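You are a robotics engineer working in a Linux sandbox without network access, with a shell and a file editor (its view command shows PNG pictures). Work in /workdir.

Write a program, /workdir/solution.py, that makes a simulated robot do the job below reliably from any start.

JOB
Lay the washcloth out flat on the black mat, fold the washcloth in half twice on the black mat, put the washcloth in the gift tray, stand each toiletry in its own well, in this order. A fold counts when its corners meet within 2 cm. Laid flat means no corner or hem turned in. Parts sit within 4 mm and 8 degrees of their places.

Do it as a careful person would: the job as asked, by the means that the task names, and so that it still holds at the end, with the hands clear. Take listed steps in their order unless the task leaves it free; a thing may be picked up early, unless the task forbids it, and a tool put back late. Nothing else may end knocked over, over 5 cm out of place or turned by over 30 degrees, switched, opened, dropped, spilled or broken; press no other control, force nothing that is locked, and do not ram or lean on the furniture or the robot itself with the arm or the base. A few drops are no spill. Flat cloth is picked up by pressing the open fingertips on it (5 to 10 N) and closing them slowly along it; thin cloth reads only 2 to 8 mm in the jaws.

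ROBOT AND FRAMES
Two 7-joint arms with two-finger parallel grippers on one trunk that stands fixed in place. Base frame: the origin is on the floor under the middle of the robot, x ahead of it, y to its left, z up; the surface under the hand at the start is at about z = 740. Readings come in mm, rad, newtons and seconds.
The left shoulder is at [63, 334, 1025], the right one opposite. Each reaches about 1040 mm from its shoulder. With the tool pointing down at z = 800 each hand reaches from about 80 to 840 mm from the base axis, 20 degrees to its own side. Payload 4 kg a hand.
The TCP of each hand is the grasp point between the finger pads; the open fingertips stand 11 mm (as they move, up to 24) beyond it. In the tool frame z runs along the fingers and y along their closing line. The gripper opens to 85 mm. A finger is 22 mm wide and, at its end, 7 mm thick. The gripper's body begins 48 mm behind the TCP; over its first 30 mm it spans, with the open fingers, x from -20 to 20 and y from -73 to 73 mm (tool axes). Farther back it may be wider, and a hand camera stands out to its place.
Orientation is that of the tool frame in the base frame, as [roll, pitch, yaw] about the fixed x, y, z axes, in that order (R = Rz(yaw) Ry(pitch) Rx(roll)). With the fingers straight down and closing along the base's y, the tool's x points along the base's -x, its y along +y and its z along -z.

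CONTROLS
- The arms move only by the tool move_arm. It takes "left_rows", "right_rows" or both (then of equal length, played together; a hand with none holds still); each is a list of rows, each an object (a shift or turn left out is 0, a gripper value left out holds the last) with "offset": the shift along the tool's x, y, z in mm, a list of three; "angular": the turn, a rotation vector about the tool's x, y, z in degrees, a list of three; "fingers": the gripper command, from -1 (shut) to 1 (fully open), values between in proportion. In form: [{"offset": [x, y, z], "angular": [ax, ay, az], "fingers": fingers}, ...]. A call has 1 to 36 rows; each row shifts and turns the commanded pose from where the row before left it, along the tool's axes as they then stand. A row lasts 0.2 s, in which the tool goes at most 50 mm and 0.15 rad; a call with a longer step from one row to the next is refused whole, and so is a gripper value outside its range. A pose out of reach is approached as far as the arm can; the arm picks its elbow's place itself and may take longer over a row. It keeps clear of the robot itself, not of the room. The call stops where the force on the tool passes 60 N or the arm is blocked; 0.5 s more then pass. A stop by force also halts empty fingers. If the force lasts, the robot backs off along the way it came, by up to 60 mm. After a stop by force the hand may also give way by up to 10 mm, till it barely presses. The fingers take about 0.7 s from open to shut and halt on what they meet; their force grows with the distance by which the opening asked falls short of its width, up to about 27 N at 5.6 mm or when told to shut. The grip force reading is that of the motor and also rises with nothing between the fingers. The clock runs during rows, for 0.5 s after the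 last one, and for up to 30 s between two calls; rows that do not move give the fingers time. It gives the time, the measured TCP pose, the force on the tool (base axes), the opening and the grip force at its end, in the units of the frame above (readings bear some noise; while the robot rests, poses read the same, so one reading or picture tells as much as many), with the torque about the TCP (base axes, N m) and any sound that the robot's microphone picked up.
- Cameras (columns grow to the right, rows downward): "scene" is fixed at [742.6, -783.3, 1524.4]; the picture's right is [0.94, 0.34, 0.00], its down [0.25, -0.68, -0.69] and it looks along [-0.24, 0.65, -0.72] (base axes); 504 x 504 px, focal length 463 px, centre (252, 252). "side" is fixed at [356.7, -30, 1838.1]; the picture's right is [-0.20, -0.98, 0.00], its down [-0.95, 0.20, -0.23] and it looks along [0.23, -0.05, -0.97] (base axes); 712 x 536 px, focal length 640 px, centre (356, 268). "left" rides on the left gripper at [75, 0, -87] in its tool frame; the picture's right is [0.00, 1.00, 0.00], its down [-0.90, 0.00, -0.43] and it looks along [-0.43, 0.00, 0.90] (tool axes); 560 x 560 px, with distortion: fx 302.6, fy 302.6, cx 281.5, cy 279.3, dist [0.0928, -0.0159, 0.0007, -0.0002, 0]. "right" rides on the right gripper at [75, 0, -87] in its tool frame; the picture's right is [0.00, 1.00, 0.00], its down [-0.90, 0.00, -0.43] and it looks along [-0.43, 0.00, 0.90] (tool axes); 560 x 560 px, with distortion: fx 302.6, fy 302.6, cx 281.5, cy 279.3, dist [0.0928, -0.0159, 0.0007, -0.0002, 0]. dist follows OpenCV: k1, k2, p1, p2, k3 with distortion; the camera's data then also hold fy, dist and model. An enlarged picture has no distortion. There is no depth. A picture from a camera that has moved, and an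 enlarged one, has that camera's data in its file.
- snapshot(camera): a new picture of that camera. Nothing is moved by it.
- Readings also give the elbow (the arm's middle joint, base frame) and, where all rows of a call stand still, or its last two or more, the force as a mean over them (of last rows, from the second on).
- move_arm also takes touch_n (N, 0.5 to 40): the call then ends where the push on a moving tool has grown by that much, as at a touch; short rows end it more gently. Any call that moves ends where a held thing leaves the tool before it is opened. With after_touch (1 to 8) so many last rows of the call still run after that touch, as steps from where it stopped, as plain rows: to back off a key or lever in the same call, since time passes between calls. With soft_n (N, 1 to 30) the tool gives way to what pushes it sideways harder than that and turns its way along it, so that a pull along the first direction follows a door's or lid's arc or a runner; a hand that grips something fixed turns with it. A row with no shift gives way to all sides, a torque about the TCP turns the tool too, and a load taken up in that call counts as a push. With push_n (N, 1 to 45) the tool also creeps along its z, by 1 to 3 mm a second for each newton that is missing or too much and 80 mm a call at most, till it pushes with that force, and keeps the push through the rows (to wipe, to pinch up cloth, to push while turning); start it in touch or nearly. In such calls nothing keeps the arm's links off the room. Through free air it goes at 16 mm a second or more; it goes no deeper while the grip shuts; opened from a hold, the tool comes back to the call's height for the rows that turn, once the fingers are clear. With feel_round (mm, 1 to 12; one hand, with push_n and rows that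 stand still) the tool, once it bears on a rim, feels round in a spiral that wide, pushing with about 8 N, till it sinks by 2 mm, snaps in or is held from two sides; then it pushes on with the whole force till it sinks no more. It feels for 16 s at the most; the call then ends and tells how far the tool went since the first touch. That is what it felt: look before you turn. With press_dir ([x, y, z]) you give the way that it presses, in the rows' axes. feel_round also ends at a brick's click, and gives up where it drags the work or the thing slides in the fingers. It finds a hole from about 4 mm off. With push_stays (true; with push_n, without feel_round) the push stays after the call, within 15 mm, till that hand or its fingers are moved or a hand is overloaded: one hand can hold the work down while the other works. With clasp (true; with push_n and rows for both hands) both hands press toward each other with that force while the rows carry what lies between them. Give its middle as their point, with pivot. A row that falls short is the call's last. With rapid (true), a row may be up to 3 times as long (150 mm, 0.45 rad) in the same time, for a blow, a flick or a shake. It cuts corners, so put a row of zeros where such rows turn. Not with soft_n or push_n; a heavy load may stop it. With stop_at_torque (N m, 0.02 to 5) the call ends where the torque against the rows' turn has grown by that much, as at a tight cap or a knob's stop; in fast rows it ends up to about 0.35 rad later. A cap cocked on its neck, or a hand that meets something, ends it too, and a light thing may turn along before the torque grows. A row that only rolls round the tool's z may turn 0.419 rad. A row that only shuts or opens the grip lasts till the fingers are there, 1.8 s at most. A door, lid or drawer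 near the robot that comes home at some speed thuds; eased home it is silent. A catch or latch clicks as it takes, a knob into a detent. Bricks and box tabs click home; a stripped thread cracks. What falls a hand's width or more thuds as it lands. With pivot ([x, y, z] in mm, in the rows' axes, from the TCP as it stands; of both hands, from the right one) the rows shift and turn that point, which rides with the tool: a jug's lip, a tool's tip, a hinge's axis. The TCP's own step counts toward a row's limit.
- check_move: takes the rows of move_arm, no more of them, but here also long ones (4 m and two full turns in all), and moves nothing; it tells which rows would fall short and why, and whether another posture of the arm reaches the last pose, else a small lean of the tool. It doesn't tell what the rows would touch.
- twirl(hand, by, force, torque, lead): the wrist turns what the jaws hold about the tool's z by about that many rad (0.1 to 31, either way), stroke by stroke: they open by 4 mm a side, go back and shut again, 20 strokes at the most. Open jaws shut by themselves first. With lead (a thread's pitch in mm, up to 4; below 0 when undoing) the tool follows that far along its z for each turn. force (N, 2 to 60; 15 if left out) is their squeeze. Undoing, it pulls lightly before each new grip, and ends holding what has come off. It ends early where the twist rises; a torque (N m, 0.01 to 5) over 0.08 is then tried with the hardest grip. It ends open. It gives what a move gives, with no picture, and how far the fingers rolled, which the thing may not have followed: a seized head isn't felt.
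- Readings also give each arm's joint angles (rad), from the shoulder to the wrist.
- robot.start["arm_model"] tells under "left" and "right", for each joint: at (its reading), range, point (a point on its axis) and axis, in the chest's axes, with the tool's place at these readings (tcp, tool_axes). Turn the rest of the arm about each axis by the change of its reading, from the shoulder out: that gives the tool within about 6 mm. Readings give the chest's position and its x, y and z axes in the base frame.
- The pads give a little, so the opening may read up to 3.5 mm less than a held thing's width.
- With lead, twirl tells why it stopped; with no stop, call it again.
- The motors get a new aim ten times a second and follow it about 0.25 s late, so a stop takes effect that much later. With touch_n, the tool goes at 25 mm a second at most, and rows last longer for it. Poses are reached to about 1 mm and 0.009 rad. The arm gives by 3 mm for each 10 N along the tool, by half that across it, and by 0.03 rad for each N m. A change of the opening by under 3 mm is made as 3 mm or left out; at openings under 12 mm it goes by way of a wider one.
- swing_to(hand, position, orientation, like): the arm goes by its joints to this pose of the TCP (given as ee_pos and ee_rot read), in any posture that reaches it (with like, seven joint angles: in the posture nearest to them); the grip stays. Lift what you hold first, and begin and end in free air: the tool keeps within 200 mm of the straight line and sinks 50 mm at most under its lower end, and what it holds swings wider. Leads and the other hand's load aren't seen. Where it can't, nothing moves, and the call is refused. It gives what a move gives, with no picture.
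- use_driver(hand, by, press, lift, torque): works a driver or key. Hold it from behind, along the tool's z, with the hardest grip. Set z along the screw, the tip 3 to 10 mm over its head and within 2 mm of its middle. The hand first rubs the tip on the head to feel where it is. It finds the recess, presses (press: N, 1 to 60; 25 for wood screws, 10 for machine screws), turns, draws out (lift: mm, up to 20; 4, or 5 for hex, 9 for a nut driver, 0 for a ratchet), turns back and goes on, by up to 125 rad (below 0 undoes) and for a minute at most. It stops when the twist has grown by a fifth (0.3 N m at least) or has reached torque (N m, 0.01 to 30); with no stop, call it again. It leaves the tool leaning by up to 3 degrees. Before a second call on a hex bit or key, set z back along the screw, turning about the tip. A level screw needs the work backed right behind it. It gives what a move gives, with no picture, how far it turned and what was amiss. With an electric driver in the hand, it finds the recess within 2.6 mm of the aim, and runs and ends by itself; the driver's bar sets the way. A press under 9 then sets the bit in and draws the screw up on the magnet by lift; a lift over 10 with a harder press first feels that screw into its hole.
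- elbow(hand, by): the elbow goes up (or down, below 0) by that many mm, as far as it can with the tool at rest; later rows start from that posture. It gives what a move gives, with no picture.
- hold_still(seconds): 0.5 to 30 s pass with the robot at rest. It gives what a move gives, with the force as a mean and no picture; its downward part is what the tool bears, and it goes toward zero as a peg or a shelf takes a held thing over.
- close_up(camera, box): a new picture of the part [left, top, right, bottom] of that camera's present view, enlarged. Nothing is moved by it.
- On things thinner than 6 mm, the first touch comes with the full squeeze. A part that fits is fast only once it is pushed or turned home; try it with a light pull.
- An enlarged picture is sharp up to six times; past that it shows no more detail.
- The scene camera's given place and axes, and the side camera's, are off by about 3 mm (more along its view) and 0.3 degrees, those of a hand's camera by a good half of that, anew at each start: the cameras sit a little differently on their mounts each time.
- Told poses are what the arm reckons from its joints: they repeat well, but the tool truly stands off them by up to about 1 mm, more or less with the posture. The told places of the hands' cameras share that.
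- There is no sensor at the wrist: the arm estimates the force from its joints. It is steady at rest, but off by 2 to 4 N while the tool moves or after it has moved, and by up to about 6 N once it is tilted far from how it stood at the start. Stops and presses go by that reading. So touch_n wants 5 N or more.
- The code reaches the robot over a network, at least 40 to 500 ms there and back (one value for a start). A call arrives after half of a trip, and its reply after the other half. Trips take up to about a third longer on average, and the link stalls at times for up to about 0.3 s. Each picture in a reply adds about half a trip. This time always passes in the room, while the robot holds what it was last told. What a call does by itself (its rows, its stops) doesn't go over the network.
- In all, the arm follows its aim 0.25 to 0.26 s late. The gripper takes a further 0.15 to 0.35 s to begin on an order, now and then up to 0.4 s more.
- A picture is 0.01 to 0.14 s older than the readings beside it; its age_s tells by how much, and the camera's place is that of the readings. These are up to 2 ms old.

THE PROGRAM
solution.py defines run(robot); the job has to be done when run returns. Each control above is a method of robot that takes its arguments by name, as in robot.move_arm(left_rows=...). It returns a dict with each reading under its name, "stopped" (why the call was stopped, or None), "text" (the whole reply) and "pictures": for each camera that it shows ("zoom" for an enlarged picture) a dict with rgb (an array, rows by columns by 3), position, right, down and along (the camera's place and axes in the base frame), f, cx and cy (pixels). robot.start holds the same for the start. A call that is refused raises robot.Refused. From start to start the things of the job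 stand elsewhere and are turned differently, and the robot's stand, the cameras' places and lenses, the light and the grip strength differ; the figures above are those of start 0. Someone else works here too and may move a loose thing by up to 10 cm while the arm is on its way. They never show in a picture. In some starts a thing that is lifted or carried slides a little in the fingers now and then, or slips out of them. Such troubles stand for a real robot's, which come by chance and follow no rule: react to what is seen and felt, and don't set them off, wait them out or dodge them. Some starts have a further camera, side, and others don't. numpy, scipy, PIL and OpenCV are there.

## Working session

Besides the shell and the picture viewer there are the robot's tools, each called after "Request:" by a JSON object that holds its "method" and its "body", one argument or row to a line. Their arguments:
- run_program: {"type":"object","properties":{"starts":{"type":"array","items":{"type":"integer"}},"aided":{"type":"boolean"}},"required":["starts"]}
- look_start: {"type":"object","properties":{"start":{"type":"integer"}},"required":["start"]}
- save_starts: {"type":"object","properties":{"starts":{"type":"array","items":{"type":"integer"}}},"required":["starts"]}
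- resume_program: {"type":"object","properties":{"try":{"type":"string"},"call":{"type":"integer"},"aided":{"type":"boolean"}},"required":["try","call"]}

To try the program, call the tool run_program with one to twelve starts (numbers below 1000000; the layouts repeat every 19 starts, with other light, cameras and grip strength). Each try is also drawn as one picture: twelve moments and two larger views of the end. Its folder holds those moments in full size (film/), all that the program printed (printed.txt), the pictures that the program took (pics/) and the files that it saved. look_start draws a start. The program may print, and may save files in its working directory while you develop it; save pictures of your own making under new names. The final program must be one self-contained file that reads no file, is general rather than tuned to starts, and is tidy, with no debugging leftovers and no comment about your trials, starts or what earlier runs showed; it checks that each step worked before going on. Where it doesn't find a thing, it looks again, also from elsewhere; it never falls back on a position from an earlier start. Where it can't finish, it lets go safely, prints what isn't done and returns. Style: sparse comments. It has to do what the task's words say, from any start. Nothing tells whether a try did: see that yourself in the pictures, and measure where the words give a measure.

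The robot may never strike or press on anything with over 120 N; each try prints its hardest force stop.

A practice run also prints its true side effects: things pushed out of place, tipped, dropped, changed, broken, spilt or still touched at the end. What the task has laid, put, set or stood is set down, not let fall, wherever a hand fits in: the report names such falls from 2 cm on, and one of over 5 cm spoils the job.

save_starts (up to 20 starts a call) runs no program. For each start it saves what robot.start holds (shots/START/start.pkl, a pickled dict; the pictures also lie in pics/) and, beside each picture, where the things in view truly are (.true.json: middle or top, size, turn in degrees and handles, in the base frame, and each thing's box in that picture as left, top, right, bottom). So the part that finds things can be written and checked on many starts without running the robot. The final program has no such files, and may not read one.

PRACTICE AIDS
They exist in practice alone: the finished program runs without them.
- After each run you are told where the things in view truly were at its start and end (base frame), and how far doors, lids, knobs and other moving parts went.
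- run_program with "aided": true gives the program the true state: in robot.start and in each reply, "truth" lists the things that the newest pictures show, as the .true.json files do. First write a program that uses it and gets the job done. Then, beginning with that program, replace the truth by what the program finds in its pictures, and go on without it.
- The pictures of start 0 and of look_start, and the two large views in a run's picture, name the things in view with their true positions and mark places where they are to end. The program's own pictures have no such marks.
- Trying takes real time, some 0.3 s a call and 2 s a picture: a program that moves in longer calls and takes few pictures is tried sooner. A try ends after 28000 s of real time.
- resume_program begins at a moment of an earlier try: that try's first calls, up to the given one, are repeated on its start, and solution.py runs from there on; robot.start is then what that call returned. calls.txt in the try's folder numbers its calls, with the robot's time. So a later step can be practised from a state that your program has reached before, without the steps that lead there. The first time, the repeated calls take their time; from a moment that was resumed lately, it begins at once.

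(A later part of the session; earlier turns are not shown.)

```bash
cd /workdir; cat src/e_cloth.py
```

```text
# ---------------------------------------------------------------- handling the cloth

JAWS = 55.0
BITE = 49.0
SPAN = CLOTH - 46
SAFE_Z = TABLE + 170
FOLD_TOLERANCE = 20.0


class Pinch:
    """A hold on the cloth. The inner finger lands on `spot`, and `way` leads from the outer finger to it.

    With no layers given, both fingers land on the cloth, either side of the spot, and take a tuck of its top.
    """

    def __init__(self, hand, spot, way, sign, jaws=JAWS, layers=1):
        self.hand, self.way, self.sign, self.jaws, self.layers = hand, way, sign, jaws, layers
        self.step, self.steepest = {0: (0, 0), 1: (2, 20), 2: (8, 20), 4: (P['step3'], P['tilt3'])}[layers]
        self.spot = at(spot, MAT_TOP + self.step + 1)
        leans = {deg: lean(self.tool(way), toward(way + 90), deg) for deg in range(-36, 37, 4)}
        eases = {}
        for deg, self.R in leans.items():
            eases[deg] = min(0.1, ease(hand, *self.above(0)), ease(hand, *self.above(90, jaws))) - abs(deg) / 300
        best = max(eases, key=eases.get)
        self.R, self.ease = leans[best], eases[best]
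        self.mark, self.spot = self.spot, self.spot + toward(way + 90) * np.clip(best / 2.5, -7, 7)

    def tool(self, way):
        return down(way + 90 * self.sign)

    def twist(self):
        """Roughly how far the wrist's last joint is from the middle of its range."""
        return wrap(heading(self.R[:, 0]) - heading(self.spot - shoulder(self.hand)))

    def above(self, height, opening=None):
        """The pose, raised by `height`, with the inner fingertip on the cloth and the outer one on the mat."""
        opening = 6.0 * self.layers if opening is None else opening
        R = lean(self.R, toward(self.way), min(self.steepest, 57 * self.step / (opening + 7)))
        back = self.sign * R[:, 1] * opening / 2 if self.layers else 0
        return tcp(self.spot + UP * height - back, R, opening), R

    def closing(self):
        openings = np.arange(self.jaws - 4, max(14, 5 * self.layers), -4)
        poses = [(*self.above(0, w), w) for w in openings] + [(*self.above(0, openings[-1] - 8), 0)] * 3
        return rows_of(self.above(0, self.jaws), poses)

    def pose(self, tip, way, slope=0.0, slope_way=0.0):
        return within_reach(self.hand, tip, lean(self.tool(way), toward(slope_way), slope))


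def pinches_at(hand, spot, way, jaws=JAWS, layers=1):
    """The pinch with the hand either way round, the easier first."""
    both = [Pinch(hand, spot, way, sign, jaws, layers) for sign in (1, -1)]
    return sorted(both, key=lambda g: abs(g.twist()) / 3000 - g.ease)


def corner_pinches(hand, corner):
    return pinches_at(hand, corner.point + corner.inward * BITE, heading(corner.inward))


class Cloth:
    """Looks at the washcloth, takes hold of it and lays it out flat."""

    def __init__(self, rig, finder):
        self.rig, self.finder = rig, finder
        self.mat = None

    def spot(self, x, y, z=0.0):
        return self.mat.spot(x, y, CLOTH_TOP + z)

    def berth(self, x, y, z):
        """A spot relative to where on the mat the flat cloth is easiest to reach."""
        return self.spot(x + np.clip((630 - self.mat.centre[0]) / 3, -3, 15), y - 14, z)

    def on_mat(self, points, margin):
        return np.all(np.abs(self.mat.local(points)[..., :2]) < MAT / 2 - margin)

    def parked(self, hand):
        y = self.mat.centre[1]
        p = vec(470, max(y + 300, 420) if hand == 'left' else y - 380, TABLE + 230)
        yaw = max(range(-180, 180, 15), key=lambda a: min(0.1, ease(hand, p, down(a)))
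                  - abs(self.rig.roll_to(hand, p, down(a))) / 50)
        return p, down(yaw)

    def park(self, hand):
        if norm(self.rig.pose(hand)[0] - self.parked(hand)[0]) > 15:
            self.rig.rise([hand], SAFE_Z)
            self.rig.travel({hand: self.parked(hand)}, OPEN)

    def find_mat(self):
        rig = self.rig
        rig.rise(HANDS, SAFE_Z)
        for x, y in ((510, 160), (450, 300), (600, 0), (450, -150)):
            self.mat = Mat(x, y, 0)
            for _ in range(3):
                rig.travel({'left': rig.vantage('left', self.spot(0, 0), self.spot(-40, 0, 555)),
                            'right': self.parked('right')}, OPEN)
                box = mat_box(rig.snap('left'))
                log('MAT', box)  # DEV
                if box is None or box[1].min() < 150:
                    break
                self.mat = Mat(*box[0][:2], box[2])
                if np.abs(np.sort(box[1]) - MAT).max() < 14:
                    return self.calibrate()
        raise Trouble('the mat was not found')

    def calibrate(self):
        def sight(view):
            points = self.mat.edges()[0]
            shown, cloth = self.rig.unhidden('left', view, points), pink_mask(view)
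            if cloth is not None:
                shown &= view.sample(cv2.dilate(np.uint8(cloth), None, iterations=6), points[None])[0] == 0
            mat = fit_site(view, self.mat, shown, 10)
            self.mat = mat or self.mat
            return mat, shown

        self.rig.calibrate('left', [self.rig.vantage('left', self.spot(0, 0), self.spot(0, 0, height), [self.mat.yaw + yaw])
                                    for yaw, height in ((90, 420), (0, 300), (-90, 420))], sight)

    def view(self, hand, target, half=215.0):
        """A picture from above of all within `half` of the target."""
        rig = self.rig
        eye = target + UP * max(250, 2.05 * half + 30)
        goals = {hand: rig.vantage(hand, target, eye, self.mat.yaw + vec(0, 90, -90, 180))}
        if not self.holds(OTHER[hand]):
            goals[OTHER[hand]] = self.parked(OTHER[hand])
        rig.rise(goals, SAFE_Z)
        rig.travel(goals, OPEN)
        return rig.zoom(hand, square(target, half, self.mat.yaw))

    def find(self):
        """A hand that sees the whole cloth, its view, and the cloth's outline."""
        for hand, x, y in (('left', 0, 0), ('right', -40, -300), ('left', 0, 250), ('right', 0, -600)):
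            target = self.spot(x, y)
            for _ in range(3):
                view = self.view(hand, target)
                outline = cloth_outline(view, CLOTH_TOP)
                if outline is None or area(outline) < 4000:
                    break
                if view.inside(view.project(outline), 4).all():
                    return hand, view, outline
                target = box_round(outline)[0]
        raise Trouble('the washcloth was not found')

    def corners(self, hand, first, target, half=215.0):
        """Takes a second picture beside the first, to tell corners lying on the mat from folds."""
        p, R = self.rig.pose(hand)
        swings = [turn(toward(angle + 90), 14) for angle in (0, 180, 90 * SIDE[hand])]
        poses = [(target + swing @ (p - target), swing @ R) for swing in swings]
        self.rig.travel({hand: max(poses, key=lambda pose: min(0.1, ease(hand, *pose)) - pose[0][0] / 1e4)})
        found = lying_corners([first, self.rig.zoom(hand, square(target, half, self.mat.yaw))], CLOTH_TOP)
        log_corners(self.rig, found)  # DEV
        return [corner for corner in found if corner.score > 15]

    def room(self, g):
        """How far the open hand stays from the tray in taking this pinch."""
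        return clearance(self.finder.tray.edges()[0], g.above(0, g.jaws), g.jaws).min()

    def holds(self, hand):
        return 1.0 < self.rig.width(hand) < 29

    def pinch(self, pinches, outline, slack=30.0):
        """Presses the open fingertips down and sweeps the outer one up to the inner one."""
        rig = self.rig
        hands = [g.hand for g in pinches]
        if not rig.travel({g.hand: g.above(90, g.jaws) for g in pinches}, pinches[0].jaws):
            raise Trouble('the cloth is out of reach')
        for g in pinches:
            distances = np.linalg.norm((outline - g.spot + toward(g.way) * g.jaws * 0.9 * bool(g.layers))[:, :2], axis=1)
            edge = outline[np.argmin(distances)]
            view = rig.zoom(g.hand, square(edge, 60, g.way))
            now = cloth_outline(view, edge[2])
            if now is None or np.linalg.norm(now - edge, axis=1).min() > slack:
                raise Trouble('the cloth is no longer where it was seen')
        rig.move({g.hand: [g.above(45 if g.layers else 70, g.jaws)] for g in pinches}, 25)
        rig.move({g.hand: [g.above(5, g.jaws)] for g in pinches}, touch_n=6)
        for _ in range(4):
            rig.call('move_arm', **{hand + '_rows': [{}] * 4 for hand in hands}, push_n=7)
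            if all(rig.force(hand)[2] > 3 for hand in hands):
                break
        rig.call('move_arm', **{g.hand + '_rows': g.closing() for g in pinches}, push_n=7)
        rig.move({hand: [(rig.pose(hand)[0] + UP * 14, rig.pose(hand)[1])] for hand in hands}, 7)
        if not all(map(self.holds, hands)):
            raise Trouble('the fingers missed the cloth')

    def carry(self, paths, step=15.0):
        """Moves the holding hands through their poses, and checks that the cloth came along."""
        self.rig.move(paths, step)
        if not all(map(self.holds, paths)):
            raise Trouble('the cloth slipped out of the fingers')
        if any(norm(self.rig.pose(hand)[0] - path[-1][0]) > 45 for hand, path in paths.items()):
            raise Trouble('the arm could not carry the cloth there')

    def release(self, ways, opening=30.0, away=60.0):
        """Opens the hands and draws each out of the cloth in its given direction."""
        rig = self.rig
        rig.fingers(ways, opening)
        rig.move({hand: [within_reach(hand, rig.tip(hand) + toward(way) * away + UP * z, rig.pose(hand)[1]) for z in (2, 90)]
                  for hand, way in ways.items()}, 15)

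    def let_down(self):
        """Lays whatever is held on the mat and lets go."""
        rig = self.rig
        held = list(filter(self.holds, HANDS))
        if held:
            x, y, z = self.mat.local(np.mean([rig.tip(hand) for hand in held], 0))
            shift = self.spot(*np.clip((x, y), -110, 110)) - self.spot(x, y)
            if z > TABLE + 50:
                rig.move({hand: [within_reach(hand, at(rig.tip(hand) + shift, level), rig.pose(hand)[1])
                                 for level in (max(z, TABLE + 80), TABLE + 50)] for hand in held}, 15)
        rig.fingers(HANDS, JAWS)
        rig.rise(HANDS, SAFE_Z)

    def edge_pose(self, g, hang_way, span, x, z, swing):
        """One hand's pose in holding an edge stretched across the mat; `swing` turns it toward the robot."""
        side = SIDE[g.hand]
        return g.pose(self.berth(x, side * span / 2, z), hang_way + 45 * side * swing,
                      35, self.mat.yaw - side * (90 - 45 * swing))

    def pair(self, options, hanging=True):
        """The best of the options for both hands: its merit, the pinches, and their `way` once the cloth hangs."""
        best = []
        for pinches in itertools.product(*options):
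            across = heading(pinches[0].spot - pinches[1].spot)
            body = sum(np.sin(np.radians(g.way - across)) * len(choices) ** 2 for g, choices in zip(pinches, options))
            way = self.mat.yaw + 180 * (body > 0)
            merit = (sum(g.ease - abs(self.rig.roll_to(g.hand, *g.above(0))) / 100 for g in pinches)
                     - any(self.room(g) < 1 and not self.holds(g.hand) for g in pinches)
                     + min(0, gap(*(g.above(0, g.jaws) for g in pinches)) - 20) / 60)
            if hanging:
                merit += min(min(0.15, ease(g.hand, *self.edge_pose(g, way, SPAN, *place)))
                             for g in pinches for place in ((120, 200, 0), (-105, 0, 1)))
                merit -= sum(max(0, abs(g.twist() + wrap(way - g.way)) - 130) for g in pinches) / 30
            best.append((merit, pinches, way))
        log('PAIR', *[b[0] for b in best], gap(*(g.above(0, g.jaws) for g in max(best, key=lambda b: b[0])[1])))  # DEV
        return max(best, key=lambda choice: choice[0])

    def spread(self, pinches, way, span):
        """Lifts the cloth by two neighbouring corners and trails it onto the mat, toward the robot."""
        tips = [self.rig.tip(g.hand) for g in pinches]
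        centre, across = (tips[0] + tips[1]) / 2, tips[0] - tips[1]
        top = self.berth(60, 0, CLOTH + 10)
        paths = {}
        for g in pinches:
            side, path = SIDE[g.hand], []
            for s, rise in ((0, 0.5), (0.25, 0.8), (0.5, 1), (0.75, 1)):
                angle = heading(across) + s * wrap(self.mat.yaw + 90 - heading(across))
                reach = min(span, norm(across) * (1 - rise) + span * rise) / 2
                tip = at(centre + (top - centre) * s, CLOTH_TOP + (CLOTH + 10) * rise) + toward(angle) * side * reach
                path.append(g.pose(tip, g.way + s * wrap(way - g.way), 35 * s, angle + 90 + 90 * side))
            paths[g.hand] = path + [self.edge_pose(g, way, span, *place) for place in (
                (60, CLOTH + 10, 0), (175, CLOTH - 15, 0), (150, 220, 0), (20, 115, 0.4), (-77, 22, 1), (-105, 10, 1))]
        self.carry({hand: path[:6] for hand, path in paths.items()}, 30)
        self.carry({hand: path[6:] for hand, path in paths.items()}, 22)
        self.release({hand: self.mat.yaw + 135 * SIDE[hand] for hand in HANDS})

    def trail(self, g):
        """Lifts the held cloth till it hangs free, and draws it out across the mat."""
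        rig, hand = self.rig, g.hand
        way = 225 if hand == 'left' else 45
        self.carry({hand: [within_reach(hand, at(rig.tip(hand), TABLE + 410), rig.pose(hand)[1])]}, 20)
        R = max((g.tool(self.mat.yaw + way + a) for a in (0, 180)), key=lambda R: R[:, 0] @ (self.spot(0, 0) - shoulder(hand)))
        poses = [within_reach(hand, self.spot(*toward(way)[:2] * along, z), R) for along, z in ((-130, 400), (-130, 300), (160, 25))]
        rig.travel({hand: poses[0]})
        self.carry({hand: poses[1:]}, 22)
        self.release({hand: self.mat.yaw + way}, JAWS, 30)

    def shake_out(self, outline, spot):
        """Takes the cloth by a tuck of its top layer, so that its folds fall open."""
        hand = 'left' if self.mat.local(spot)[1] > -MAT[1] / 2 else 'right'
        g = max((pinches_at(hand, spot, heading(middle(outline) - spot) + a, 45, 0)[0] for a in (90, 45, 135, 0)),
                key=lambda g: min(3, self.room(g)))
        self.park(OTHER[hand])
        self.pinch([g], outline)
        self.trail(g)

    def draw_out(self, outline, g):
        """Draws one corner out of the heap, and spreads the cloth if the next corner shows at the end of its edge."""
        hand, other = g.hand, OTHER[g.hand]
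        self.park(other)
        self.pinch([g], outline)
        g.spot = self.spot(*np.clip(self.mat.local(g.spot - toward(g.way) * 135)[:2], (-230, -270), (180, 230)))
        self.carry({hand: [g.pose(g.mark + UP * 60, g.way), g.pose(g.spot + UP * 70, g.way)]}, 22)
        target = g.spot + toward(g.way) * 210
        view = self.view(other, target, 170)
        for second in self.corners(other, view, target, 170):
            if (195 < norm(second.point - g.spot) < CLOTH and second.score > 30 and max(second.lengths) > 150
                    and second.sides[np.argmax(second.lengths)] @ unit(g.spot - second.point) > 0.9):
                merit, pinches, way = self.pair([[g] if h == hand else corner_pinches(h, second) for h in HANDS])
                if merit > -0.5:
                    self.pinch([pinches[HANDS.index(other)]], cloth_outline(view, CLOTH_TOP))
                    return self.spread(pinches, way, SPAN)
        log('RESULT no neighbour')  # DEV
        self.park(other)
        self.trail(g)

    def open_out(self, hand, view, outline, attempt, misses):
        """Does the most promising of the moves that open the cloth further; after a miss, the next kind."""
        if self.on_mat(middle(outline), 40) and not looks_folded(outline) and misses % 3 < 2:
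            corners = self.corners(hand, view, box_round(outline)[0])
            plans = []
            for worth, *ends in side_pairs(outline, corners + blunt_corners(outline, corners))[:5]:
                ends.sort(key=lambda c: -c.point[1])
                merit, pinches, way = self.pair([corner_pinches(h, c) for h, c in zip(HANDS, ends)])
                span = SPAN if worth > 100 else min(SPAN, norm(pinches[0].mark - pinches[1].mark) + 20)
                if merit > -0.5 and (worth > 100 or attempt % 4 or not corners):
                    plans.append((worth + 60 * merit, pinches, way, span))
            if plans and misses % 3 == 0:
                _, pinches, way, span = max(plans, key=lambda plan: plan[0])
                log('RESULT plan %d span %d' % (_, span))  # DEV
                self.pinch(pinches, outline)
                return self.spread(pinches, way, span)
            for corner in corners:
                g = corner_pinches('left' if corner.inward[1] < 0 else 'right', corner)[0]
                if self.room(g) > 1:
                    return self.draw_out(outline, g)
        self.shake_out(outline, well_inside(outline, self.mat.yaw + 135 + 100 * (attempt // 2)))

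    def stroke(self, strokes, height):
        """Draws the cloth along under the shut fingertips; `strokes` gives each hand's spot and shift."""
        rig, paths = self.rig, {}
        for hand, (spot, shift) in strokes.items():
            tip = at(spot, height)
            R = max((down(self.mat.yaw + a * SIDE[hand]) for a in (0, 90, 180, 270)[:5 - len(strokes)]),
                    key=lambda R: 9 * min(0, ease(hand, *within_reach(hand, tip, R))) - abs(rig.roll_to(hand, tip, R)))
            paths[hand] = [within_reach(hand, tip + move, R) for move in (UP * 70, UP * 15, 0, shift, shift, shift + UP * 12)]
        if rig.travel({hand: path[0] for hand, path in paths.items()}, 0):
            rig.move({hand: path[1:2] for hand, path in paths.items()}, 20)
            rig.move({hand: path[2:] for hand, path in paths.items()}, 4, touch_n=14)
        rig.rise(strokes, SAFE_Z)

    def brush(self, outline):
        """Brushes the near hem open, just above the cloth, from the inside out."""
        frame = Site(0, 0, box_round(outline)[2])
        x, y, _ = frame.local(outline).T
        hem = x.max() - CLOTH
        strokes = {}
        for hand, side in SIDE.items():
            edge = side * (side * y[x < hem + 120]).max()
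            strokes[hand] = frame.spot(hem + 105, edge - side * 32, 0), frame.spot(-110, side * 18, 0)
        self.stroke(strokes, MAT_TOP + P['h0'])

    def lay_flat(self):
        """Returns the outline and the corners of the cloth once it lies flat on the mat."""
        misses = 0
        for attempt in range(16):
            hand, view, outline = self.find()
            flat_result(self.rig, 'round%d' % attempt); cv2.imwrite('round_%03d.jpg' % _N[0], view.rgb[..., ::-1])  # DEV
            if not flat_corners(outline) and area(outline) > 0.78 * CLOTH ** 2 and self.on_mat(outline, 1):
                self.brush(outline)
                hand, view, outline = self.find()
                flat_result(self.rig, 'brushed'); cv2.imwrite('round_%03d.jpg' % _N[0], view.rgb[..., ::-1])  # DEV
            corners = flat_corners(outline)
            if corners and self.on_mat(outline, 1):
                yaw = box_round(outline)[2]
                self.stroke({h: (c.point + c.inward * 23, toward(yaw + 122 * SIDE[h]) * 22)
                             for h, c in zip(HANDS, corners[1:3])}, MAT_TOP + 2)
                hand, view, outline = self.find()
                corners = flat_corners(outline)
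                flat_result(self.rig, 'smooth')  # DEV
                if corners and self.on_mat(outline, -5):
                    return outline, corners
            try:
                self.open_out(hand, view, outline, attempt, misses)
                misses = 0
            except Trouble as trouble:
                log('TROUBLE', trouble)  # DEV
                misses += 1
                self.let_down()
        raise Trouble('the washcloth could not be laid flat')


class Folder(Cloth):
    """Folds the flat washcloth twice and puts it in the tray."""

    # The second fold pushes the inner sheet out to the left at one end; leading it a little evens that out.
    LEADS = (5.0, 13.0)

    def outline(self, hand, target, half):
        outline = cloth_outline(self.view(hand, target, half), target[2])
        if outline is None or not looks_folded(outline):
            raise Trouble('the washcloth does not lie neatly folded')
        return outline

    def layers(self, hand, near, way):
        """Looks down on stacked corners; gives the top one, and the corner of a square round them all."""
        view = self.view(hand, near - toward(way) * 15, 85)
        outline = cloth_outline(view, near[2] - 3)
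        if outline is None:
            raise Trouble('the cloth is no longer where it was seen')
        outer = at(outer_corner(outline, way), near[2])
        top = top_corner(view, outer, way)
        log_layers(self.rig, view, top, outer, way)  # DEV
        return outer if top is None else top, outer

    def first_fold(self, outline, corners):
        """Takes the two far corners over to the near ones."""
        yaw = box_round(outline)[2]
        ahead, left = toward(yaw), toward(yaw + 90)
        options = []
        for hand, corner in zip(HANDS, corners[::3]):
            spot = corner.point - ahead * BITE - left * SIDE[hand] * 24
            slants = [pinches_at(hand, spot, yaw + 180 + slant) for slant in (0, -8, 8, -16, 16, -24, 24)]
            options.append(max(slants, key=lambda both: min(both[0].ease, -0.05)))
        pinches = self.pair(options, False)[1]
        self.pinch(pinches, outline, 12)
        paths = {}
        for g, corner, lead in zip(pinches, corners[1:3], self.LEADS):
            span = at(corner.point + ahead * P['inset'] + left * (lead - SIDE[g.hand] * 24) - g.mark, 0)
            paths[g.hand] = [g.pose(g.spot + span * s + UP * z, g.way, slope, yaw) for s, z, slope in (
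                (0.12, 42, -8), (0.3, 72, -8), (0.5, 85, 0), (0.7, 74, 10), (0.88, 48, 25), (1, 16, 35))]
        self.carry(paths)
        self.release({hand: yaw + 180 for hand in HANDS})

    def true_up(self, bottom, way, lead):
        """Strokes a top corner of the doubled cloth onto the one below it."""
        bottom = at(bottom, MAT_TOP + 15)
        for strokes in range(4):
            top = self.layers('left', bottom, way)[0]
            miss = bottom + lead - top
            if not P['fine'] < norm(miss) < 45 or strokes == 3:
                break
            self.stroke({'left': (top - toward(way) * 28, miss + unit(miss))}, MAT_TOP + P['h1'])
        if norm(top - bottom) > FOLD_TOLERANCE:
            raise Trouble('the corners of the first fold do not meet')

    def second_fold(self, left_end, right_end):
        """Takes the right end of the doubled cloth over to its left end, given its lower corners."""
        left = unit(left_end - right_end)
        way = heading(left)
        outline = self.outline('left', at((left_end + right_end) / 2 + toward(way - 90) * CLOTH / 4, MAT_TOP + 10), 180)
        stack(self.rig, 'f1', way - 90)  # DEV
        edge = outline[np.argmin(np.linalg.norm(outline - right_end - toward(way - 90) * (70 + P['x2']), axis=1))]
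        g = pinches_at('left', edge + left * (P['jaws2'] - 8), way, P['jaws2'], 2)[0]
        self.pinch([g], outline, 12)
        span = left * ((left_end + right_end - 2 * g.mark) @ left + P['over2']) + toward(way - 90) * P['dx2']
        self.carry({'left': [g.pose(g.spot + span * s + UP * z, way, slope, way + 180) for s, z, slope in (
            (0.12, 38, -20), (0.3, 62, -10), (0.5, 74, 0), (0.7, 68, 15), (0.88, 48, 28), (1, 22, 35))]})
        self.release({'left': way}, 40, 75)

    def measure(self, hand, outline):
        """The top corner of the twice folded cloth, the shift that would centre it, and the spread of all four."""
        yaw = box_round(outline)[2]
        ahead, left = toward(yaw), toward(yaw + 90)
        top, outer = self.layers(hand, outer_corner(outline, yaw + 135) + UP * 9, yaw + 135)
        # The bottom corner may be hidden, but it lies a known length from each crease.
        jut = 2 * (top - outer_corner(outline, yaw + 225)) @ left - (CLOTH - 14)
        lag = (outer_corner(outline, yaw + 45) - top) @ ahead - (CLOTH / 2 - 4)
        bottom = top - left * jut + ahead * lag
        spread = spatial.distance.pdist([top, outer, bottom]).max()
        stack(self.rig, 'f2 %s seen %d jut %d lag %d' % (hand, spread, jut, lag), yaw)  # DEV
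        return top, ahead * 0.7 * ((outer - top) @ ahead + 7) - left * (jut + P['aim']), spread

    def fold(self):
        """Lays the cloth flat and folds it twice; returns its outline and how far apart its corners lie."""
        outline, corners = self.lay_flat()
        order_corners(self.rig)  # DEV
        ends = [corner.point for corner in corners[1:3]]
        left = unit(ends[0] - ends[1])
        yaw = heading(left) - 90
        self.first_fold(outline, corners)
        stack(self.rig, 'f1raw', yaw)  # DEV
        for end, way, lead in zip(ends, (135, 225), self.LEADS):
            self.true_up(end, yaw + way, left * lead)
        self.second_fold(*ends)
        for strokes in range(4):
            outline = self.outline('left', at(ends[0] + toward(yaw - 45) * 100, MAT_TOP + 14), 120)
            top, miss, spread = self.measure('left', outline)
            if not P['fine2'] < norm(miss) < 35 or strokes == 3:
                return outline, spread
            log('RESULT stroke', miss[:2])  # DEV
            self.stroke({'left': (top - toward(yaw + 135) * 32, miss)}, MAT_TOP + P['h2'])

    def put_in(self, outline):
        """Takes the folded cloth by its last crease and trails it over the rim into the tray."""
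        rig, finder = self.rig, self.finder
        centre, sides, yaw = box_round(outline)
        back = sides[1] / 2 - P['bite3']
        self.park('left')
        finder.find_tray()
        g = pinches_at('right', centre - toward(yaw + 90) * back + toward(yaw) * P['x3'], yaw + 90, P['bite3'] + 12, 4)[0]
        self.pinch([g], outline, 12)
        stack(self.rig, 'pinched', yaw)  # DEV

        def over(y, z, tilt):
            tray = finder.tray
            return g.pose(tray.spot(COMPARTMENT + 0.6 * P['x3'], y - back + 2, TRAY_FLOOR + z), tray.yaw + 90, tilt, tray.yaw + 90)

        t0, t1, t2 = P['tilt3'], P['t1'], P['t2']
        self.carry({'right': [g.pose(g.spot + toward(g.way) * y + UP * z, g.way, tilt, g.way) for y, z, tilt in ((-5, 28, (t0 + 2 * t1) / 3), (-30, 48, t1))]
                    + [over(190, 64, t1), over(100, 62, t1)]}, 12)
        rig.travel({'left': rig.vantage('left', finder.tray.spot(40, 0, TRAY_TOP), finder.tray.spot(130, 400, TABLE + 430), [90])})
        ok = finder.follow_tray(rig.snap('left'))
        log('RESULT tracked', ok, gap(*map(rig.pose, HANDS)))  # DEV
        self.carry({'right': [over(40, 56, t1), over(5, 42, (t1 + t2) / 2), over(0, 26, t2)]}, 10)
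        rig.fingers(['right'], 36)
        rig.go('right', rig.pose('right')[0] + UP * 50 - finder.tray.R[:, 1] * 12, step=8)

    def check_in_tray(self):
        """Returns how far apart the corners of the cloth in the tray are."""
        view = self.view('right', self.finder.tray.spot(COMPARTMENT / 2, 0, TRAY_TOP), 160)
        self.finder.follow_tray(view)
        outline = cloth_outline(view, TRAY_FLOOR + 14)
        if outline is None or not looks_folded(outline) or np.any(
                np.abs(self.finder.tray.local(outline)[:, :2] - (COMPARTMENT, 0)) > (90, 99)):
            raise Trouble('the washcloth does not lie folded in the tray')
        return self.measure('right', outline)[2]

    def pack(self):
        """Does the cloth's part of the job, afresh where the folds come out badly; True if the corners meet."""
        for tries_left in reversed(range(5)):
            try:
                outline, spread = self.fold()
                if spread < FOLD_TOLERANCE - 1 or not tries_left:
                    self.put_in(outline)
                    spread = self.check_in_tray()
                    if spread < FOLD_TOLERANCE - tries_left / 2 or not tries_left:
                        return spread < FOLD_TOLERANCE
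            except Trouble as trouble:
                log('TROUBLE', trouble)  # DEV
                self.let_down()
                if not tries_left:
                    raise
```

```bash
cd /workdir; cat src/f_items.py; cat dev/t_plan.py dev/e27.py
```

```text
# ---------------------------------------------------------------- handling the toiletries

HAND = 'right'
LEVEL = np.eye(3)[:2]


class Grasp:
    """A hold from above on a standing toiletry, leaned no more than the arm needs."""

    def __init__(self, thing, yaw, higher):
        self.width = thing.size[1]
        self.opening = self.width + 16
        self.height = max(thing.height - 22, TRAY_TOP - WELL_FLOOR + 3 + tip_length(self.width)) + higher
        self.R = within_reach(HAND, thing.point(self.height - 10), down(yaw))[1]

    def pose(self, thing, above=0.0):
        pads = thing.point(self.height - 12)
        return pads - 12 * self.R[:, 2] + UP * above, self.R


def holding(pose, thing, goal):
    """The pose at which a hand that holds the thing from `pose` has brought it to `goal`."""
    rotation = goal.R @ thing.R.T
    return goal.foot + rotation @ (pose[0] - thing.foot), rotation @ pose[1]


def raised(pose, by):
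    return pose[0] + UP * by, pose[1]


def reachable(pose):
    return within_reach(HAND, pose[0] + tip_length(0) * pose[1][:, 2], pose[1])


class Finder:
    """Keeps track of the tray and the toiletries."""

    def __init__(self, rig):
        self.rig = rig
        self.tray = self.cast = None
        self.things, self.doubts = {}, {}
        self.placed, self.handled = set(), set()

    def look(self, target, eye):
        self.rig.rise([HAND], SAFE_Z)
        self.rig.travel({HAND: self.rig.vantage(HAND, target, eye, (-90, 90))}, OPEN)
        return self.rig.snap(HAND)

    def seated(self, name):
        return Thing(name, self.tray.spot(WELL_ROW, WELLS[name][0], WELL_FLOOR), self.tray.R @ turn(UP, 90),
                     TRAY_TOP - WELL_FLOOR)

    def over_tray(self, points, margin=0.0):
        return np.all(np.abs(self.tray.local(points)[..., :2]) < TRAY / 2 + margin, -1)

    def shown(self, view, tray, held=None):
        """Which of the tray's edge points are hidden by neither the hand, the cloth nor a toiletry."""
        points, cloth = tray.edges()[0], pink_mask(view)
        cover = np.zeros(view.rgb.shape[:2], np.uint8) if cloth is None else np.uint8(cloth)
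        for thing in [self.seated(name) for name in self.placed] + [held] * bool(held):
            cv2.fillConvexPoly(cover, cv2.convexHull(np.int32(view.project(thing.surface()))), 1)
        return (self.rig.unhidden(HAND, view, points)
                & (view.sample(cv2.dilate(cover, None, iterations=5), points[None])[0] == 0))

    def track_tray(self, view, held=None, reach=0):
        tray = search_tray(view, self.tray, reach) if reach else self.tray
        tray = fit_site(view, tray, self.shown(view, tray, held))
        self.tray = tray or self.tray
        return tray is not None

    def follow_tray(self, view, held=None):
        return self.track_tray(view, held) or self.track_tray(view, held, 130)

    def find_tray(self):
        near = self.tray
        for x, y in ((0, 0), (100, -120), (-100, -120), (0, 120), (0, -300)):
            self.tray = near.moved(x, y, 0)
            view = self.look(self.tray.spot(0, -30, TRAY_TOP), self.tray.spot(-20, -50, TRAY_TOP + 420))
            if self.track_tray(view, reach=200):
                self.cast = colour_cast(view, self.tray)
                P['cast'] = self.cast  # DEV
                return
        self.tray = near
        raise Trouble('the tray was not found')

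    def calibrate(self):
        """Learns the camera's errors by turning the hand over the wells."""
        def sight(view):
            return (self.tray, self.shown(view, self.tray)) if self.follow_tray(view) else (None, None)

        for higher in (0, 40):
            if self.rig.calibrate(HAND, [within_reach(HAND, self.tray.spot(WELL_ROW, 0, TRAY_TOP + z + higher), down(yaw))
                                         for yaw, z in ((-90, 126), (0, 101), (90, 86))], sight):
                break

    def in_well(self, name, sights):
        seated = self.seated(name)
        seen = fit_thing(seated, sights, LEVEL, step=2, finest=0.25)
        log('RESULT well', name[:4], (seen.foot - seated.foot)[:2], seen.score, seen.quality)  # DEV
        return seen.score > 0.3 and norm(seen.foot - seated.foot) < 3.5

    def check_wells(self):
        """Looks at the wells from two sides, and notes which toiletries stand in theirs."""
        self.find_tray()
        sights = []
        for x in (-100, 70):
            view = self.look(self.tray.spot(WELL_ROW, 0, TRAY_TOP), self.tray.spot(WELL_ROW + x, 0, TRAY_TOP + 300))
            self.track_tray(view)
            sights.append(Colours(view, self.cast))
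        self.placed = {name for name in WELLS if self.in_well(name, sights)}

    def identify(self, name, sights):
        floors = TABLE, TRAY_TOP - 6
        found = search_thing(name, sights, attitudes(name), floors) or search_thing(name, sights, LEANS, floors, np.eye(3))
        return max(found, key=lambda thing: thing.score + 0.04 * thing.upright, default=None)

    def survey(self):
        """Finds the toiletries that are not in their wells."""
        doubts, self.doubts, self.things, sights = self.doubts, {}, {}, []
        wanted = [name for name in WELLS if name not in self.placed]
        for target, eye in (((60, -160), (-30, -250)), ((90, -160), (150, -250)), ((60, -140), (60, -120)),
                            ((-120, -60), (-190, -160)), ((250, -100), (210, -200)), ((60, 40), (150, 0)),
                            ((60, 40), (-60, 0)), ((60, -350), (0, -350)), ((60, -350), (140, -350))):
            view = self.look(self.tray.spot(*target, TABLE), self.tray.spot(*eye, TABLE + 440))
            sights.append(Colours(view, self.cast))
            for earlier, name in itertools.product(sights[-3:-1], wanted):
                thing = name not in self.things and self.identify(name, [earlier, sights[-1]])
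                if thing and self.over_tray(thing.middle, 350) and norm(thing.middle - doubts.get(name, 0)) > 20:
                    self.things[name] = thing.resting(TABLE) if thing.lowest() < TABLE + 12 else thing
            if len(self.things) == len(wanted):
                break
        log('RESULT survey', len(sights), [(n[:4], t.quality) for n, t in self.things.items()])  # DEV

    def inspect(self, thing):
        """Looks closely, from three sides, at a toiletry that may lie or lean anyhow."""
        sights = []
        for angle in heading(thing.R[:, 0]) + vec(180, 90, 0):
            self.rig.rise([HAND], SAFE_Z)
            eye = at(thing.middle + toward(angle) * 110, TABLE + 290)
            self.rig.travel({HAND: self.rig.vantage(HAND, thing.middle, eye, (-90, 90))}, OPEN)
            sights.append(Colours(self.rig.zoom(HAND, square(thing.middle, 85)), self.cast))
        seen = self.identify(thing.name, sights)
        if seen is None:
            self.doubts[thing.name] = thing.middle
            raise Trouble(f'the {thing.name} is no longer where it was seen')
        free = fit_thing(fit_thing(seen, sights, np.eye(3), seen.R.T), sights, np.eye(3), seen.R.T, 2)
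        if abs(seen.lowest() - TABLE) < 5 and free.R[:, 2] @ seen.R[:, 2] > 0.98:
            free = seen.resting(TABLE)
        thing = self.things[thing.name] = free if free.round else read_label(free, sights)
        log_thing(self.rig, 'inspect', thing)  # DEV
        return thing

    def spot_thing(self, thing, reach):
        """Looks again at a toiletry; None if it is not within about `reach` of where it was."""
        sights = [Colours(self.rig.zoom(HAND, np.vstack([square(thing.middle, reach + 40), thing.surface()])), self.cast)]
        found = [fit_thing(thing, sights, LEVEL, [UP], 2)]
        if reach > 20:
            ways = [R for R in attitudes(thing.name) if R[2, 2] > 0.5]
            found += search_thing(thing.name, sights, ways, [thing.lowest()])
        best = max(found, key=lambda t: t.score * convincing(t) * (norm(t.foot - thing.foot) < reach + 15))
        log_thing(self.rig, 'spot', best)  # DEV
        return best if convincing(best) or reach < 20 and best.score > 0.33 else None


class Packer(Finder):
    """Stands the toiletries in their wells."""

    def obstacles(self, name):
        others = [self.seated(n) for n in self.placed] + [t for n, t in self.things.items() if n != name]
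        return np.vstack([self.tray.edges()[0]] + [thing.surface() for thing in others])

    def choose_grasp(self, thing):
        obstacles = self.obstacles(thing.name)
        far = self.tray.local(thing.foot)[0] > 170

        def merit(grasp):
            p, R = grasp.pose(thing)
            ahead = self.tray.R[:, 0] @ R
            return (min(clearance(obstacles, (p, R), grasp.opening).min(), 16) / 4 + 10 * min(0.06, ease(HAND, p, R))
                    - 8 * abs(R[2, 1]) - 2 * abs(R[2, 0]) - grasp.height / 12 - abs(wrap(heading(R[:, 0]) + 90)) / 400
                    - far * (2 * max(0, ahead[0]) + 0.5 * abs(ahead[1])))

        yaws = range(0, 360, 15) if thing.round else heading(thing.R[:, 0]) + vec(0, 180)
        return max((Grasp(thing, yaw, higher) for yaw in yaws for higher in (0, 17 * (not thing.round))), key=merit)

    def pick(self, name):
        """Closes in on a standing toiletry, looking again at each stage, and takes hold of it."""
        rig, thing = self.rig, self.things[name]
        for _ in range(4):
            grasp = self.choose_grasp(thing)
            rig.rise([HAND], SAFE_Z)
            rig.travel({HAND: within_reach(HAND, at(thing.foot, max(SAFE_Z - 24, thing.point(thing.height + 70)[2])),
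                                           grasp.R)}, grasp.opening)
            for above, reach in ((thing.height - grasp.height + 34, 100), (0, 10), (None, 10)):
                before, thing = thing, self.spot_thing(thing, reach)
                if thing is None and reach > 20:
                    raise Trouble(f'the {name} is no longer where it was seen')
                if thing is None or norm(thing.foot - before.foot) > (10 if reach > 20 else 3):
                    thing = self.things[name] = thing or before
                    break
                if above is None:
                    return self.close_on(before, grasp.height - 12, grasp.width)
                if not rig.go(HAND, *grasp.pose(thing, above), **({} if above else {'touch_n': 7})):
                    break
        raise Trouble(f'the hand did not get round the {name}')

    def grip(self, name, width):
        self.handled.add(name)
        self.rig.fingers([HAND], 0)
        if abs(self.rig.width(HAND) - width) > 3.5:
            raise Trouble(f'the {name} is not held squarely')

    def close_on(self, thing, height, width):
        """Grips a standing toiletry at this height, and returns it as the pads have squared it."""
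        self.grip(thing.name, width)
        p, R = self.rig.pose(HAND)
        axis = unit(np.cross(R[:, 1], np.cross(thing.R[:, 2], R[:, 1])))
        pads = thing.point(height)
        pads -= R[:, 1] * ((pads - p) @ R[:, 1])
        return Thing(thing.name, pads - axis * height, np.c_[np.cross(R[:, 1], axis), R[:, 1], axis])

    def bear(self, name, poses, **options):
        """Takes the held toiletry gently through these poses of the hand; False if the hand was stopped."""
        width = self.rig.width(HAND)
        for pose in poses:
            done = self.rig.play({HAND: self.rig.route(HAND, *pose, None, 18)}, **options)
            if self.rig.width(HAND) < width - 3 or 'left the tool' in str(self.rig.state['stopped']):
                raise Trouble(f'the {name} slipped out of the fingers')
            if not done and self.rig.state['stopped']:
                return False
        return True

    def way_round(self, thing, goal):
        """A waypoint for the foot of a carried toiletry: low, clear of the others, and not over the cloth."""
        obstacles = self.obstacles(thing.name)
        obstacles = obstacles[obstacles[:, 2] > TRAY_TOP + 4]
        room = thing.size[1] / 2 + 26
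        room = np.where(self.over_tray(obstacles), np.minimum(room, np.linalg.norm((obstacles - goal)[:, :2], axis=1) - 1), room)
        vias = [self.tray.spot(x, y, 0) for x in range(-148, 183, 30) for y in range(-280, -110, 25)]
        choices = []
        for via in [(thing.foot + goal) / 2] + vias:
            path = np.vstack([np.linspace(thing.foot, via, 25), np.linspace(via, goal, 25)])
            near = spatial.distance.cdist(obstacles[:, :2], path[:, :2]).min(1) < room
            z = obstacles[near, 2].max(initial=TRAY_TOP) + 16
            toll = 1 + self.over_tray(path, 15) * (1 + 3 * (self.tray.local(path)[:, 0] < WELL_ROW - 20))
            choices.append((np.linalg.norm(np.diff(path[:, :2], axis=0), axis=1) @ toll[1:] + 6 * z, at(via, z)))
        return min(choices, key=lambda choice: choice[0])[1]

    def insert(self, held, hold, over):
        """Lowers the held toiletry, which is above its well, till it stands on the floor of it."""
        rig = self.rig

        def now():
            return held.carried(hold, rig.pose(HAND))

        before = self.seated(held.name).foot
        if not self.follow_tray(rig.snap(HAND), now()) or norm(self.seated(held.name).foot - before) > 15:
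            return False
        self.bear(held.name, [over(TRAY_TOP + 14)])
        self.track_tray(rig.zoom(HAND, np.vstack([square(at(now().foot, TRAY_TOP), 65), now().surface()])), now())
        self.bear(held.name, [over(WELL_FLOOR - 8)], touch_n=7)
        log('RESULT depth', held.name[:4], now().foot - self.seated(held.name).foot)  # DEV
        if now().foot[2] > TRAY_TOP - 7:
            rig.call('move_arm', right_rows=[{}] * 4, push_n=8, feel_round=5, press_dir=(-rig.pose(HAND)[1][2]).tolist())
            log('RESULT felt', now().foot - self.seated(held.name).foot)  # DEV
        return now().foot[2] < TRAY_TOP - 6

    def place(self, held):
        """Carries the held toiletry to its well; if it will not go in, sets it down again where it stood."""
        rig, name = self.rig, held.name
        hold = rig.pose(HAND)

        def over(z):
            seated = self.seated(name)
            return raised(holding(hold, held, seated), z - seated.foot[2])

        via = self.way_round(held, self.seated(name).foot)
        end = over(via[2])
        way = [raised(hold, 12), reachable(raised(hold, via[2] - held.foot[2])),
               reachable((end[0] + at(via - self.seated(name).foot, 0), end[1])), end]
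        passed = list(itertools.takewhile(lambda pose: self.bear(name, [pose]), way))
        if len(passed) < len(way) or not self.insert(held, hold, over):
            self.bear(name, passed[::-1])
            self.bear(name, [raised(hold, -5)], touch_n=7)
            raise Trouble(f'the {name} did not go into its well')
        self.let_go()
        self.placed.add(name)
        del self.things[name]
        view = rig.snap(HAND)
        if not (self.follow_tray(view) and self.in_well(name, [Colours(view, self.cast)])):
            raise Trouble(f'the {name} does not stand in its well')

    def set_down(self):
        """Lowers whatever is still held till it bears on something, and lets go."""
        rig = self.rig
        if rig.width(HAND) > 14 and rig.state[HAND + '_gripper_force'] > 15 and rig.force(HAND)[2] < 5:
            rig.go(HAND, at(rig.pose(HAND)[0], TABLE + 15), touch_n=6)
        self.let_go()

    def let_go(self):
        self.rig.fingers([HAND], min(OPEN, self.rig.width(HAND) + 14))
        self.rig.rise([HAND], SAFE_Z + 20)

    def side_holds(self, thing):
        """The poses, each with its width, in which the hand could take a toiletry that lies or leans."""
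        if not thing.round:
            lines = [(thing.R[:, k], thing.size[k]) for k in range(3)]
        elif abs(thing.R[2, 2]) > 0.98:
            lines = [(unit(np.cross(thing.R[:, 2], toward(a))), thing.size[0]) for a in range(0, 180, 30)]
        else:
            lines = [(unit(np.cross(thing.R[:, 2], UP)), thing.size[0]), (thing.R[:, 2], thing.height)]
        by_wells = self.over_tray(thing.middle) and self.tray.local(thing.middle)[0] > WELL_ROW - 40
        floor = max(thing.lowest(), TRAY_TOP * by_wells)
        for (line, width), sign, tilt in itertools.product(lines, (1, -1), range(-55, 56, 5)):
            if abs(line[2]) < 0.5 and width < OPEN - 8:
                along = turn(line, tilt) @ unit(line * line[2] - UP)
                R = np.c_[np.cross(sign * line, along), sign * line, along]
                tip = thing.middle + along * 9
                tip += UP * max(0, floor + 2.5 + 11 * abs(R[2, 0]) + (width / 2 + 14) * abs(line[2]) - tip[2])
                if (tip - thing.middle) @ along > 0:
                    yield (tcp(tip, R, width), R), width

    def surroundings(self, thing):
        """The obstacles, with walls for the things that stand behind and beside the work."""
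        back = max(200, self.tray.local(thing.middle)[0] + 25)
        walls = [self.tray.spot(back + 0.3 * z, y, TABLE + z) for y in range(-125, 400, 25) for z in range(0, 280, 20)]
        walls += [self.tray.spot(x, -440, TABLE + z) for x in range(-100, 350, 25) for z in range(0, 210, 20)]
        return np.vstack([self.obstacles(thing.name)[::2], walls])

    def plan_righting(self, thing):
        """A hold and a goal on the table: standing if the hand has room for the turn, else lying so that it will."""
        obstacles = self.surroundings(thing)

        def room(pose, width):
            bulges = pose[0][2] + np.array([(100, 0, -72), (-45, 0, -78)]) @ pose[1][2]
            free = min(15, 150 * ease(HAND, *pose), 150 * ease(HAND, *raised(pose, 70)), bulges.min() - TABLE - 8)
            return min(free, clearance(obstacles, pose, width + 12).min() - 1) if free > 0 else free - 1

        def room_to_stand(lying):
            way, width = -lying.R[:, 2], lying.size[1]
            tools = [lean(down(heading(way) + a), way, tilt) for a in (0, 180) for tilt in (35, 45, 55)]
            return max(room((tcp(lying.middle, R, width), R), width) for R in tools)

        spots = [self.tray.spot(x, y, TABLE) for x in range(-90, 191, 70) for y in (-175, -225)] + [at(thing.middle, TABLE)]
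        spots = [spot for spot in spots if not self.over_tray(spot) and np.linalg.norm((obstacles - spot)[:, :2], axis=1).min() > 60]
        holds = sorted(((room(*hold), *hold) for hold in self.side_holds(thing)), key=lambda h: 6 * h[1][1][2, 2] - h[0])
        plans = []
        for k, (free, pose, width) in enumerate(holds):
            line = pose[1][:, 1]
            endwise = abs(line @ thing.R[:, 2]) > 0.5
            top = -pose[1][:, 2] if endwise else thing.R[:, 2]
            pitches = [0] * (k < 4) if endwise else [0] * bool(free > 0) + [90, -90] * bool(k < 4 or free > 0 > top[2] + 0.7)
            for pitch, yaw in itertools.product(pitches, range(0, 360, 30)):
                rotation = turn(UP, yaw) @ turn((0, 1, 0), pitch) @ np.array([np.cross(line, top), line, top])
                if (rotation @ pose[1])[2, 2] > -0.55:
                    continue
                for spot in spots:
                    goal = thing.moved(spot - thing.middle, rotation).resting(TABLE)
                    after = room(holding(pose, thing, goal), width)
                    promise = 40 if goal.upright or after < 2 else room_to_stand(goal)
                    if min(after, promise) >= 2:
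                        plans.append((free + after + promise - norm(spot - thing.middle) / 25, pose, width, goal))
        if not plans:
            raise Trouble(f'there is no room to stand the {thing.name} up')
        log('RESULT plan', len(plans), holds[0][0], max(p[0] for p in plans))  # DEV
        return max(plans, key=lambda plan: plan[0])[1:]

    def shift(self, thing, pose, width, goal):
        """Takes a toiletry with the hand at this pose and sets it down as `goal`."""
        rig, name = self.rig, thing.name
        opening = min(OPEN, width + 12)
        rig.rise([HAND], SAFE_Z)
        rig.travel({HAND: reachable(raised(pose, SAFE_Z - pose[0][2]))}, opening)
        rig.travel({HAND: raised(pose, 70)}, opening)
        seen = self.spot_thing(thing, 10)
        if seen is None or norm(seen.middle - thing.middle) > 8:
            raise Trouble(f'the {name} is no longer where it was seen')
        pose, thing = holding(pose, thing, seen), seen
        rig.go(HAND, *raised(pose, 45))
        rig.go(HAND, *pose, touch_n=7)
        if norm(rig.pose(HAND)[0] - pose[0]) > 7:
            return self.coax(thing)
        self.grip(name, width)
        hold = rig.pose(HAND)
        end = holding(hold, thing, goal)
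        obstacles = self.obstacles(name)
        near = spatial.distance.cdist(obstacles[:, :2], np.linspace(hold[0], end[0], 30)[:, :2]).min(1) < 150
        z = obstacles[near, 2].max(initial=TABLE) + 65
        out = thing.R[:, 2] if thing.R[2, 2] > 0.7 else UP
        self.bear(name, [(hold[0] + out * 22, hold[1])] + [reachable((at(p, z), R)) for p, R in (hold, end)] + [raised(end, 20)])
        self.set_down()
        self.things[name] = goal

    def coax(self, thing):
        """With the shut fingertips on its top, draws a toiletry away from what leaves the fingers no room."""
        rig, obstacles = self.rig, self.surroundings(thing)
        away = at(thing.middle - obstacles[np.argmin(np.linalg.norm(obstacles - thing.middle, axis=1))], 0)
        start = max(-6, 13 - norm(away))
        tip = at(thing.middle + unit(away) * start, thing.surface()[:, 2].max())
        top = max((within_reach(HAND, tip, down(heading(away) + a)) for a in (0, 180)),
                  key=lambda pose: min(100 * ease(HAND, *pose), clearance(obstacles, pose, 0).min()))
        rig.rise([HAND], SAFE_Z)
        rig.travel({HAND: reachable(raised(top, SAFE_Z - top[0][2]))}, 0)
        rig.go(HAND, *raised(top, 30))
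        rig.go(HAND, *raised(top, -10), touch_n=5)
        rig.go(HAND, rig.pose(HAND)[0] + unit(away) * max(10, 20 - 2 * start), step=3, push_n=4)
        rig.rise([HAND], SAFE_Z)
        log('RESULT coaxed')  # DEV

    def stand_up(self, name):
        """Sees to it that the toiletry stands upright on the table."""
        thing = self.things[name]
        if np.allclose(thing.R[:, 2], UP) and thing.lowest() < TABLE + 1 and name not in self.handled:
            return
        for _ in range(6):
            thing = self.inspect(self.things[name])
            if thing.upright and thing.lowest() < TABLE + 5:
                return
            self.shift(thing, *self.plan_righting(thing))
        raise Trouble(f'the {name} could not be stood up')

    def pack(self):
        """Places the toiletries one by one, and looks at everything anew after each mishap."""
        mishaps = dict.fromkeys(WELLS, 0)
        for _ in range(12):
            self.survey()
            for name in sorted(self.things, key=lambda n: (mishaps[n] - 2 * self.over_tray(self.things[n].middle), -WELLS[n][0])):
                try:
                    self.stand_up(name)
                    self.place(self.pick(name))
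                except Trouble as trouble:
                    log('TROUBLE', trouble)  # DEV
                    mishaps[name] += 1
                    self.set_down()
                    break
            self.check_wells()
            if len(self.placed) == len(WELLS):
                return
        raise Trouble('not in their wells: ' + ', '.join(name for name in WELLS if name not in self.placed))
import sys,time,os; os.chdir('/tmp'); sys.path.insert(0,'/workdir')
from solution import *
import solution as S
class R: pass
p=Packer(R()); p.tray=Tray(500,-160,3)
def mk(n,x,y,R): return Thing(n,p.tray.spot(x,y,TABLE),R).resting(TABLE)
p.things={'toner bottle':mk('toner bottle',200,-150,np.eye(3)),'cream jar':mk('cream jar',50,-200,np.eye(3)),'soap carton':mk('soap carton',-100,-190,turn(UP,30)),'serum bottle':mk('serum bottle',280,-60,np.eye(3)),'balm stick':mk('balm stick',120,-250,np.eye(3))}

import collections
rng=np.random.default_rng(0)
for tx,ty in ((376,-190),(426,-90),(476,-40),(526,-240),(576,-140),(626,-290)):
  p.tray=Tray(tx,ty,0); o=[]; T=0
  for k in range(20):
    n=list(PARTS)[k%5]; p.placed=set(PARTS)-{n}
    while 1:
        x,y=rng.uniform(-130,290),rng.uniform(-270,0)
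        if not (abs(x)<185 and y>-155): break
    t=mk(n,x,y,turn(UP,rng.uniform(0,360))@turn((0,1,0),90)); t=t.moved(at(p.tray.spot(x,y,0)-t.middle,0))
    for j in range(1,6):
      p.things={n:t}; t0=time.time()
      try: pose,w,t=p.plan_righting(t)
      except Trouble: j='X%d%s'%(j,n[:2]); break
      T=max(T,time.time()-t0)
      if t.upright: break
    o.append(j)
  print(tx,ty,*o,'%.1fs'%T)


# ---------------------------------------------------------------- the job

def run(robot):
    rig = Rig(robot)
    packer = Packer(rig)
    folder = Folder(rig, packer)
    undone = ['folding the washcloth and putting it in the tray', 'standing the toiletries in their wells']
    try:
        folder.find_mat()
        folder.park('left')
        packer.tray = Tray(*folder.spot(0, -(MAT[1] + TRAY[1]) / 2, 0)[:2], folder.mat.yaw)
        packer.find_tray()
        packer.calibrate()
        if not folder.pack():
            print('Not done: the corners of the folded washcloth are more than 2 cm apart.')
        undone.pop(0)
        packer.pack()
    except Trouble as trouble:
        print(f'Not done: {"; ".join(undone)} ({trouble}).')
    rig.rise(HANDS, SAFE_Z)

_bear = Packer.bear; _DROP = {}
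def bear(self, name, poses, **o):
    import sys
    rig = self.rig
    rng = _DROP.setdefault('rng', np.random.default_rng(int(rig.state['t'] * 10)))
    p, R = rig.pose(HAND)
    if name not in _DROP and len(poses) == 1 and norm((poses[0][0] - p)[:2]) > 30 and sys._getframe(1).f_code.co_name == '<lambda>':
        if rng.random() < 0.4:
            _DROP[name] = 1
            s = rng.uniform(0.1, 0.95); q = p + (poses[0][0] - p) * s
            rig.go(HAND, q, step=18)
            rig.go(HAND, q, turn(R[:, 1], rng.choice([-1, 1]) * rng.uniform(12, 30)) @ R)
            rig.fingers([HAND], 80); rig.call('hold_still', seconds=1); log('RESULT DROPPED', name, truth(rig, name) and (self.tray.local(np.array(truth(rig, name)['centre'])), truth(rig, name)['tilt']))
            raise Trouble('test drop')
    return _bear(self, name, poses, **o)
Packer.bear = bear
```

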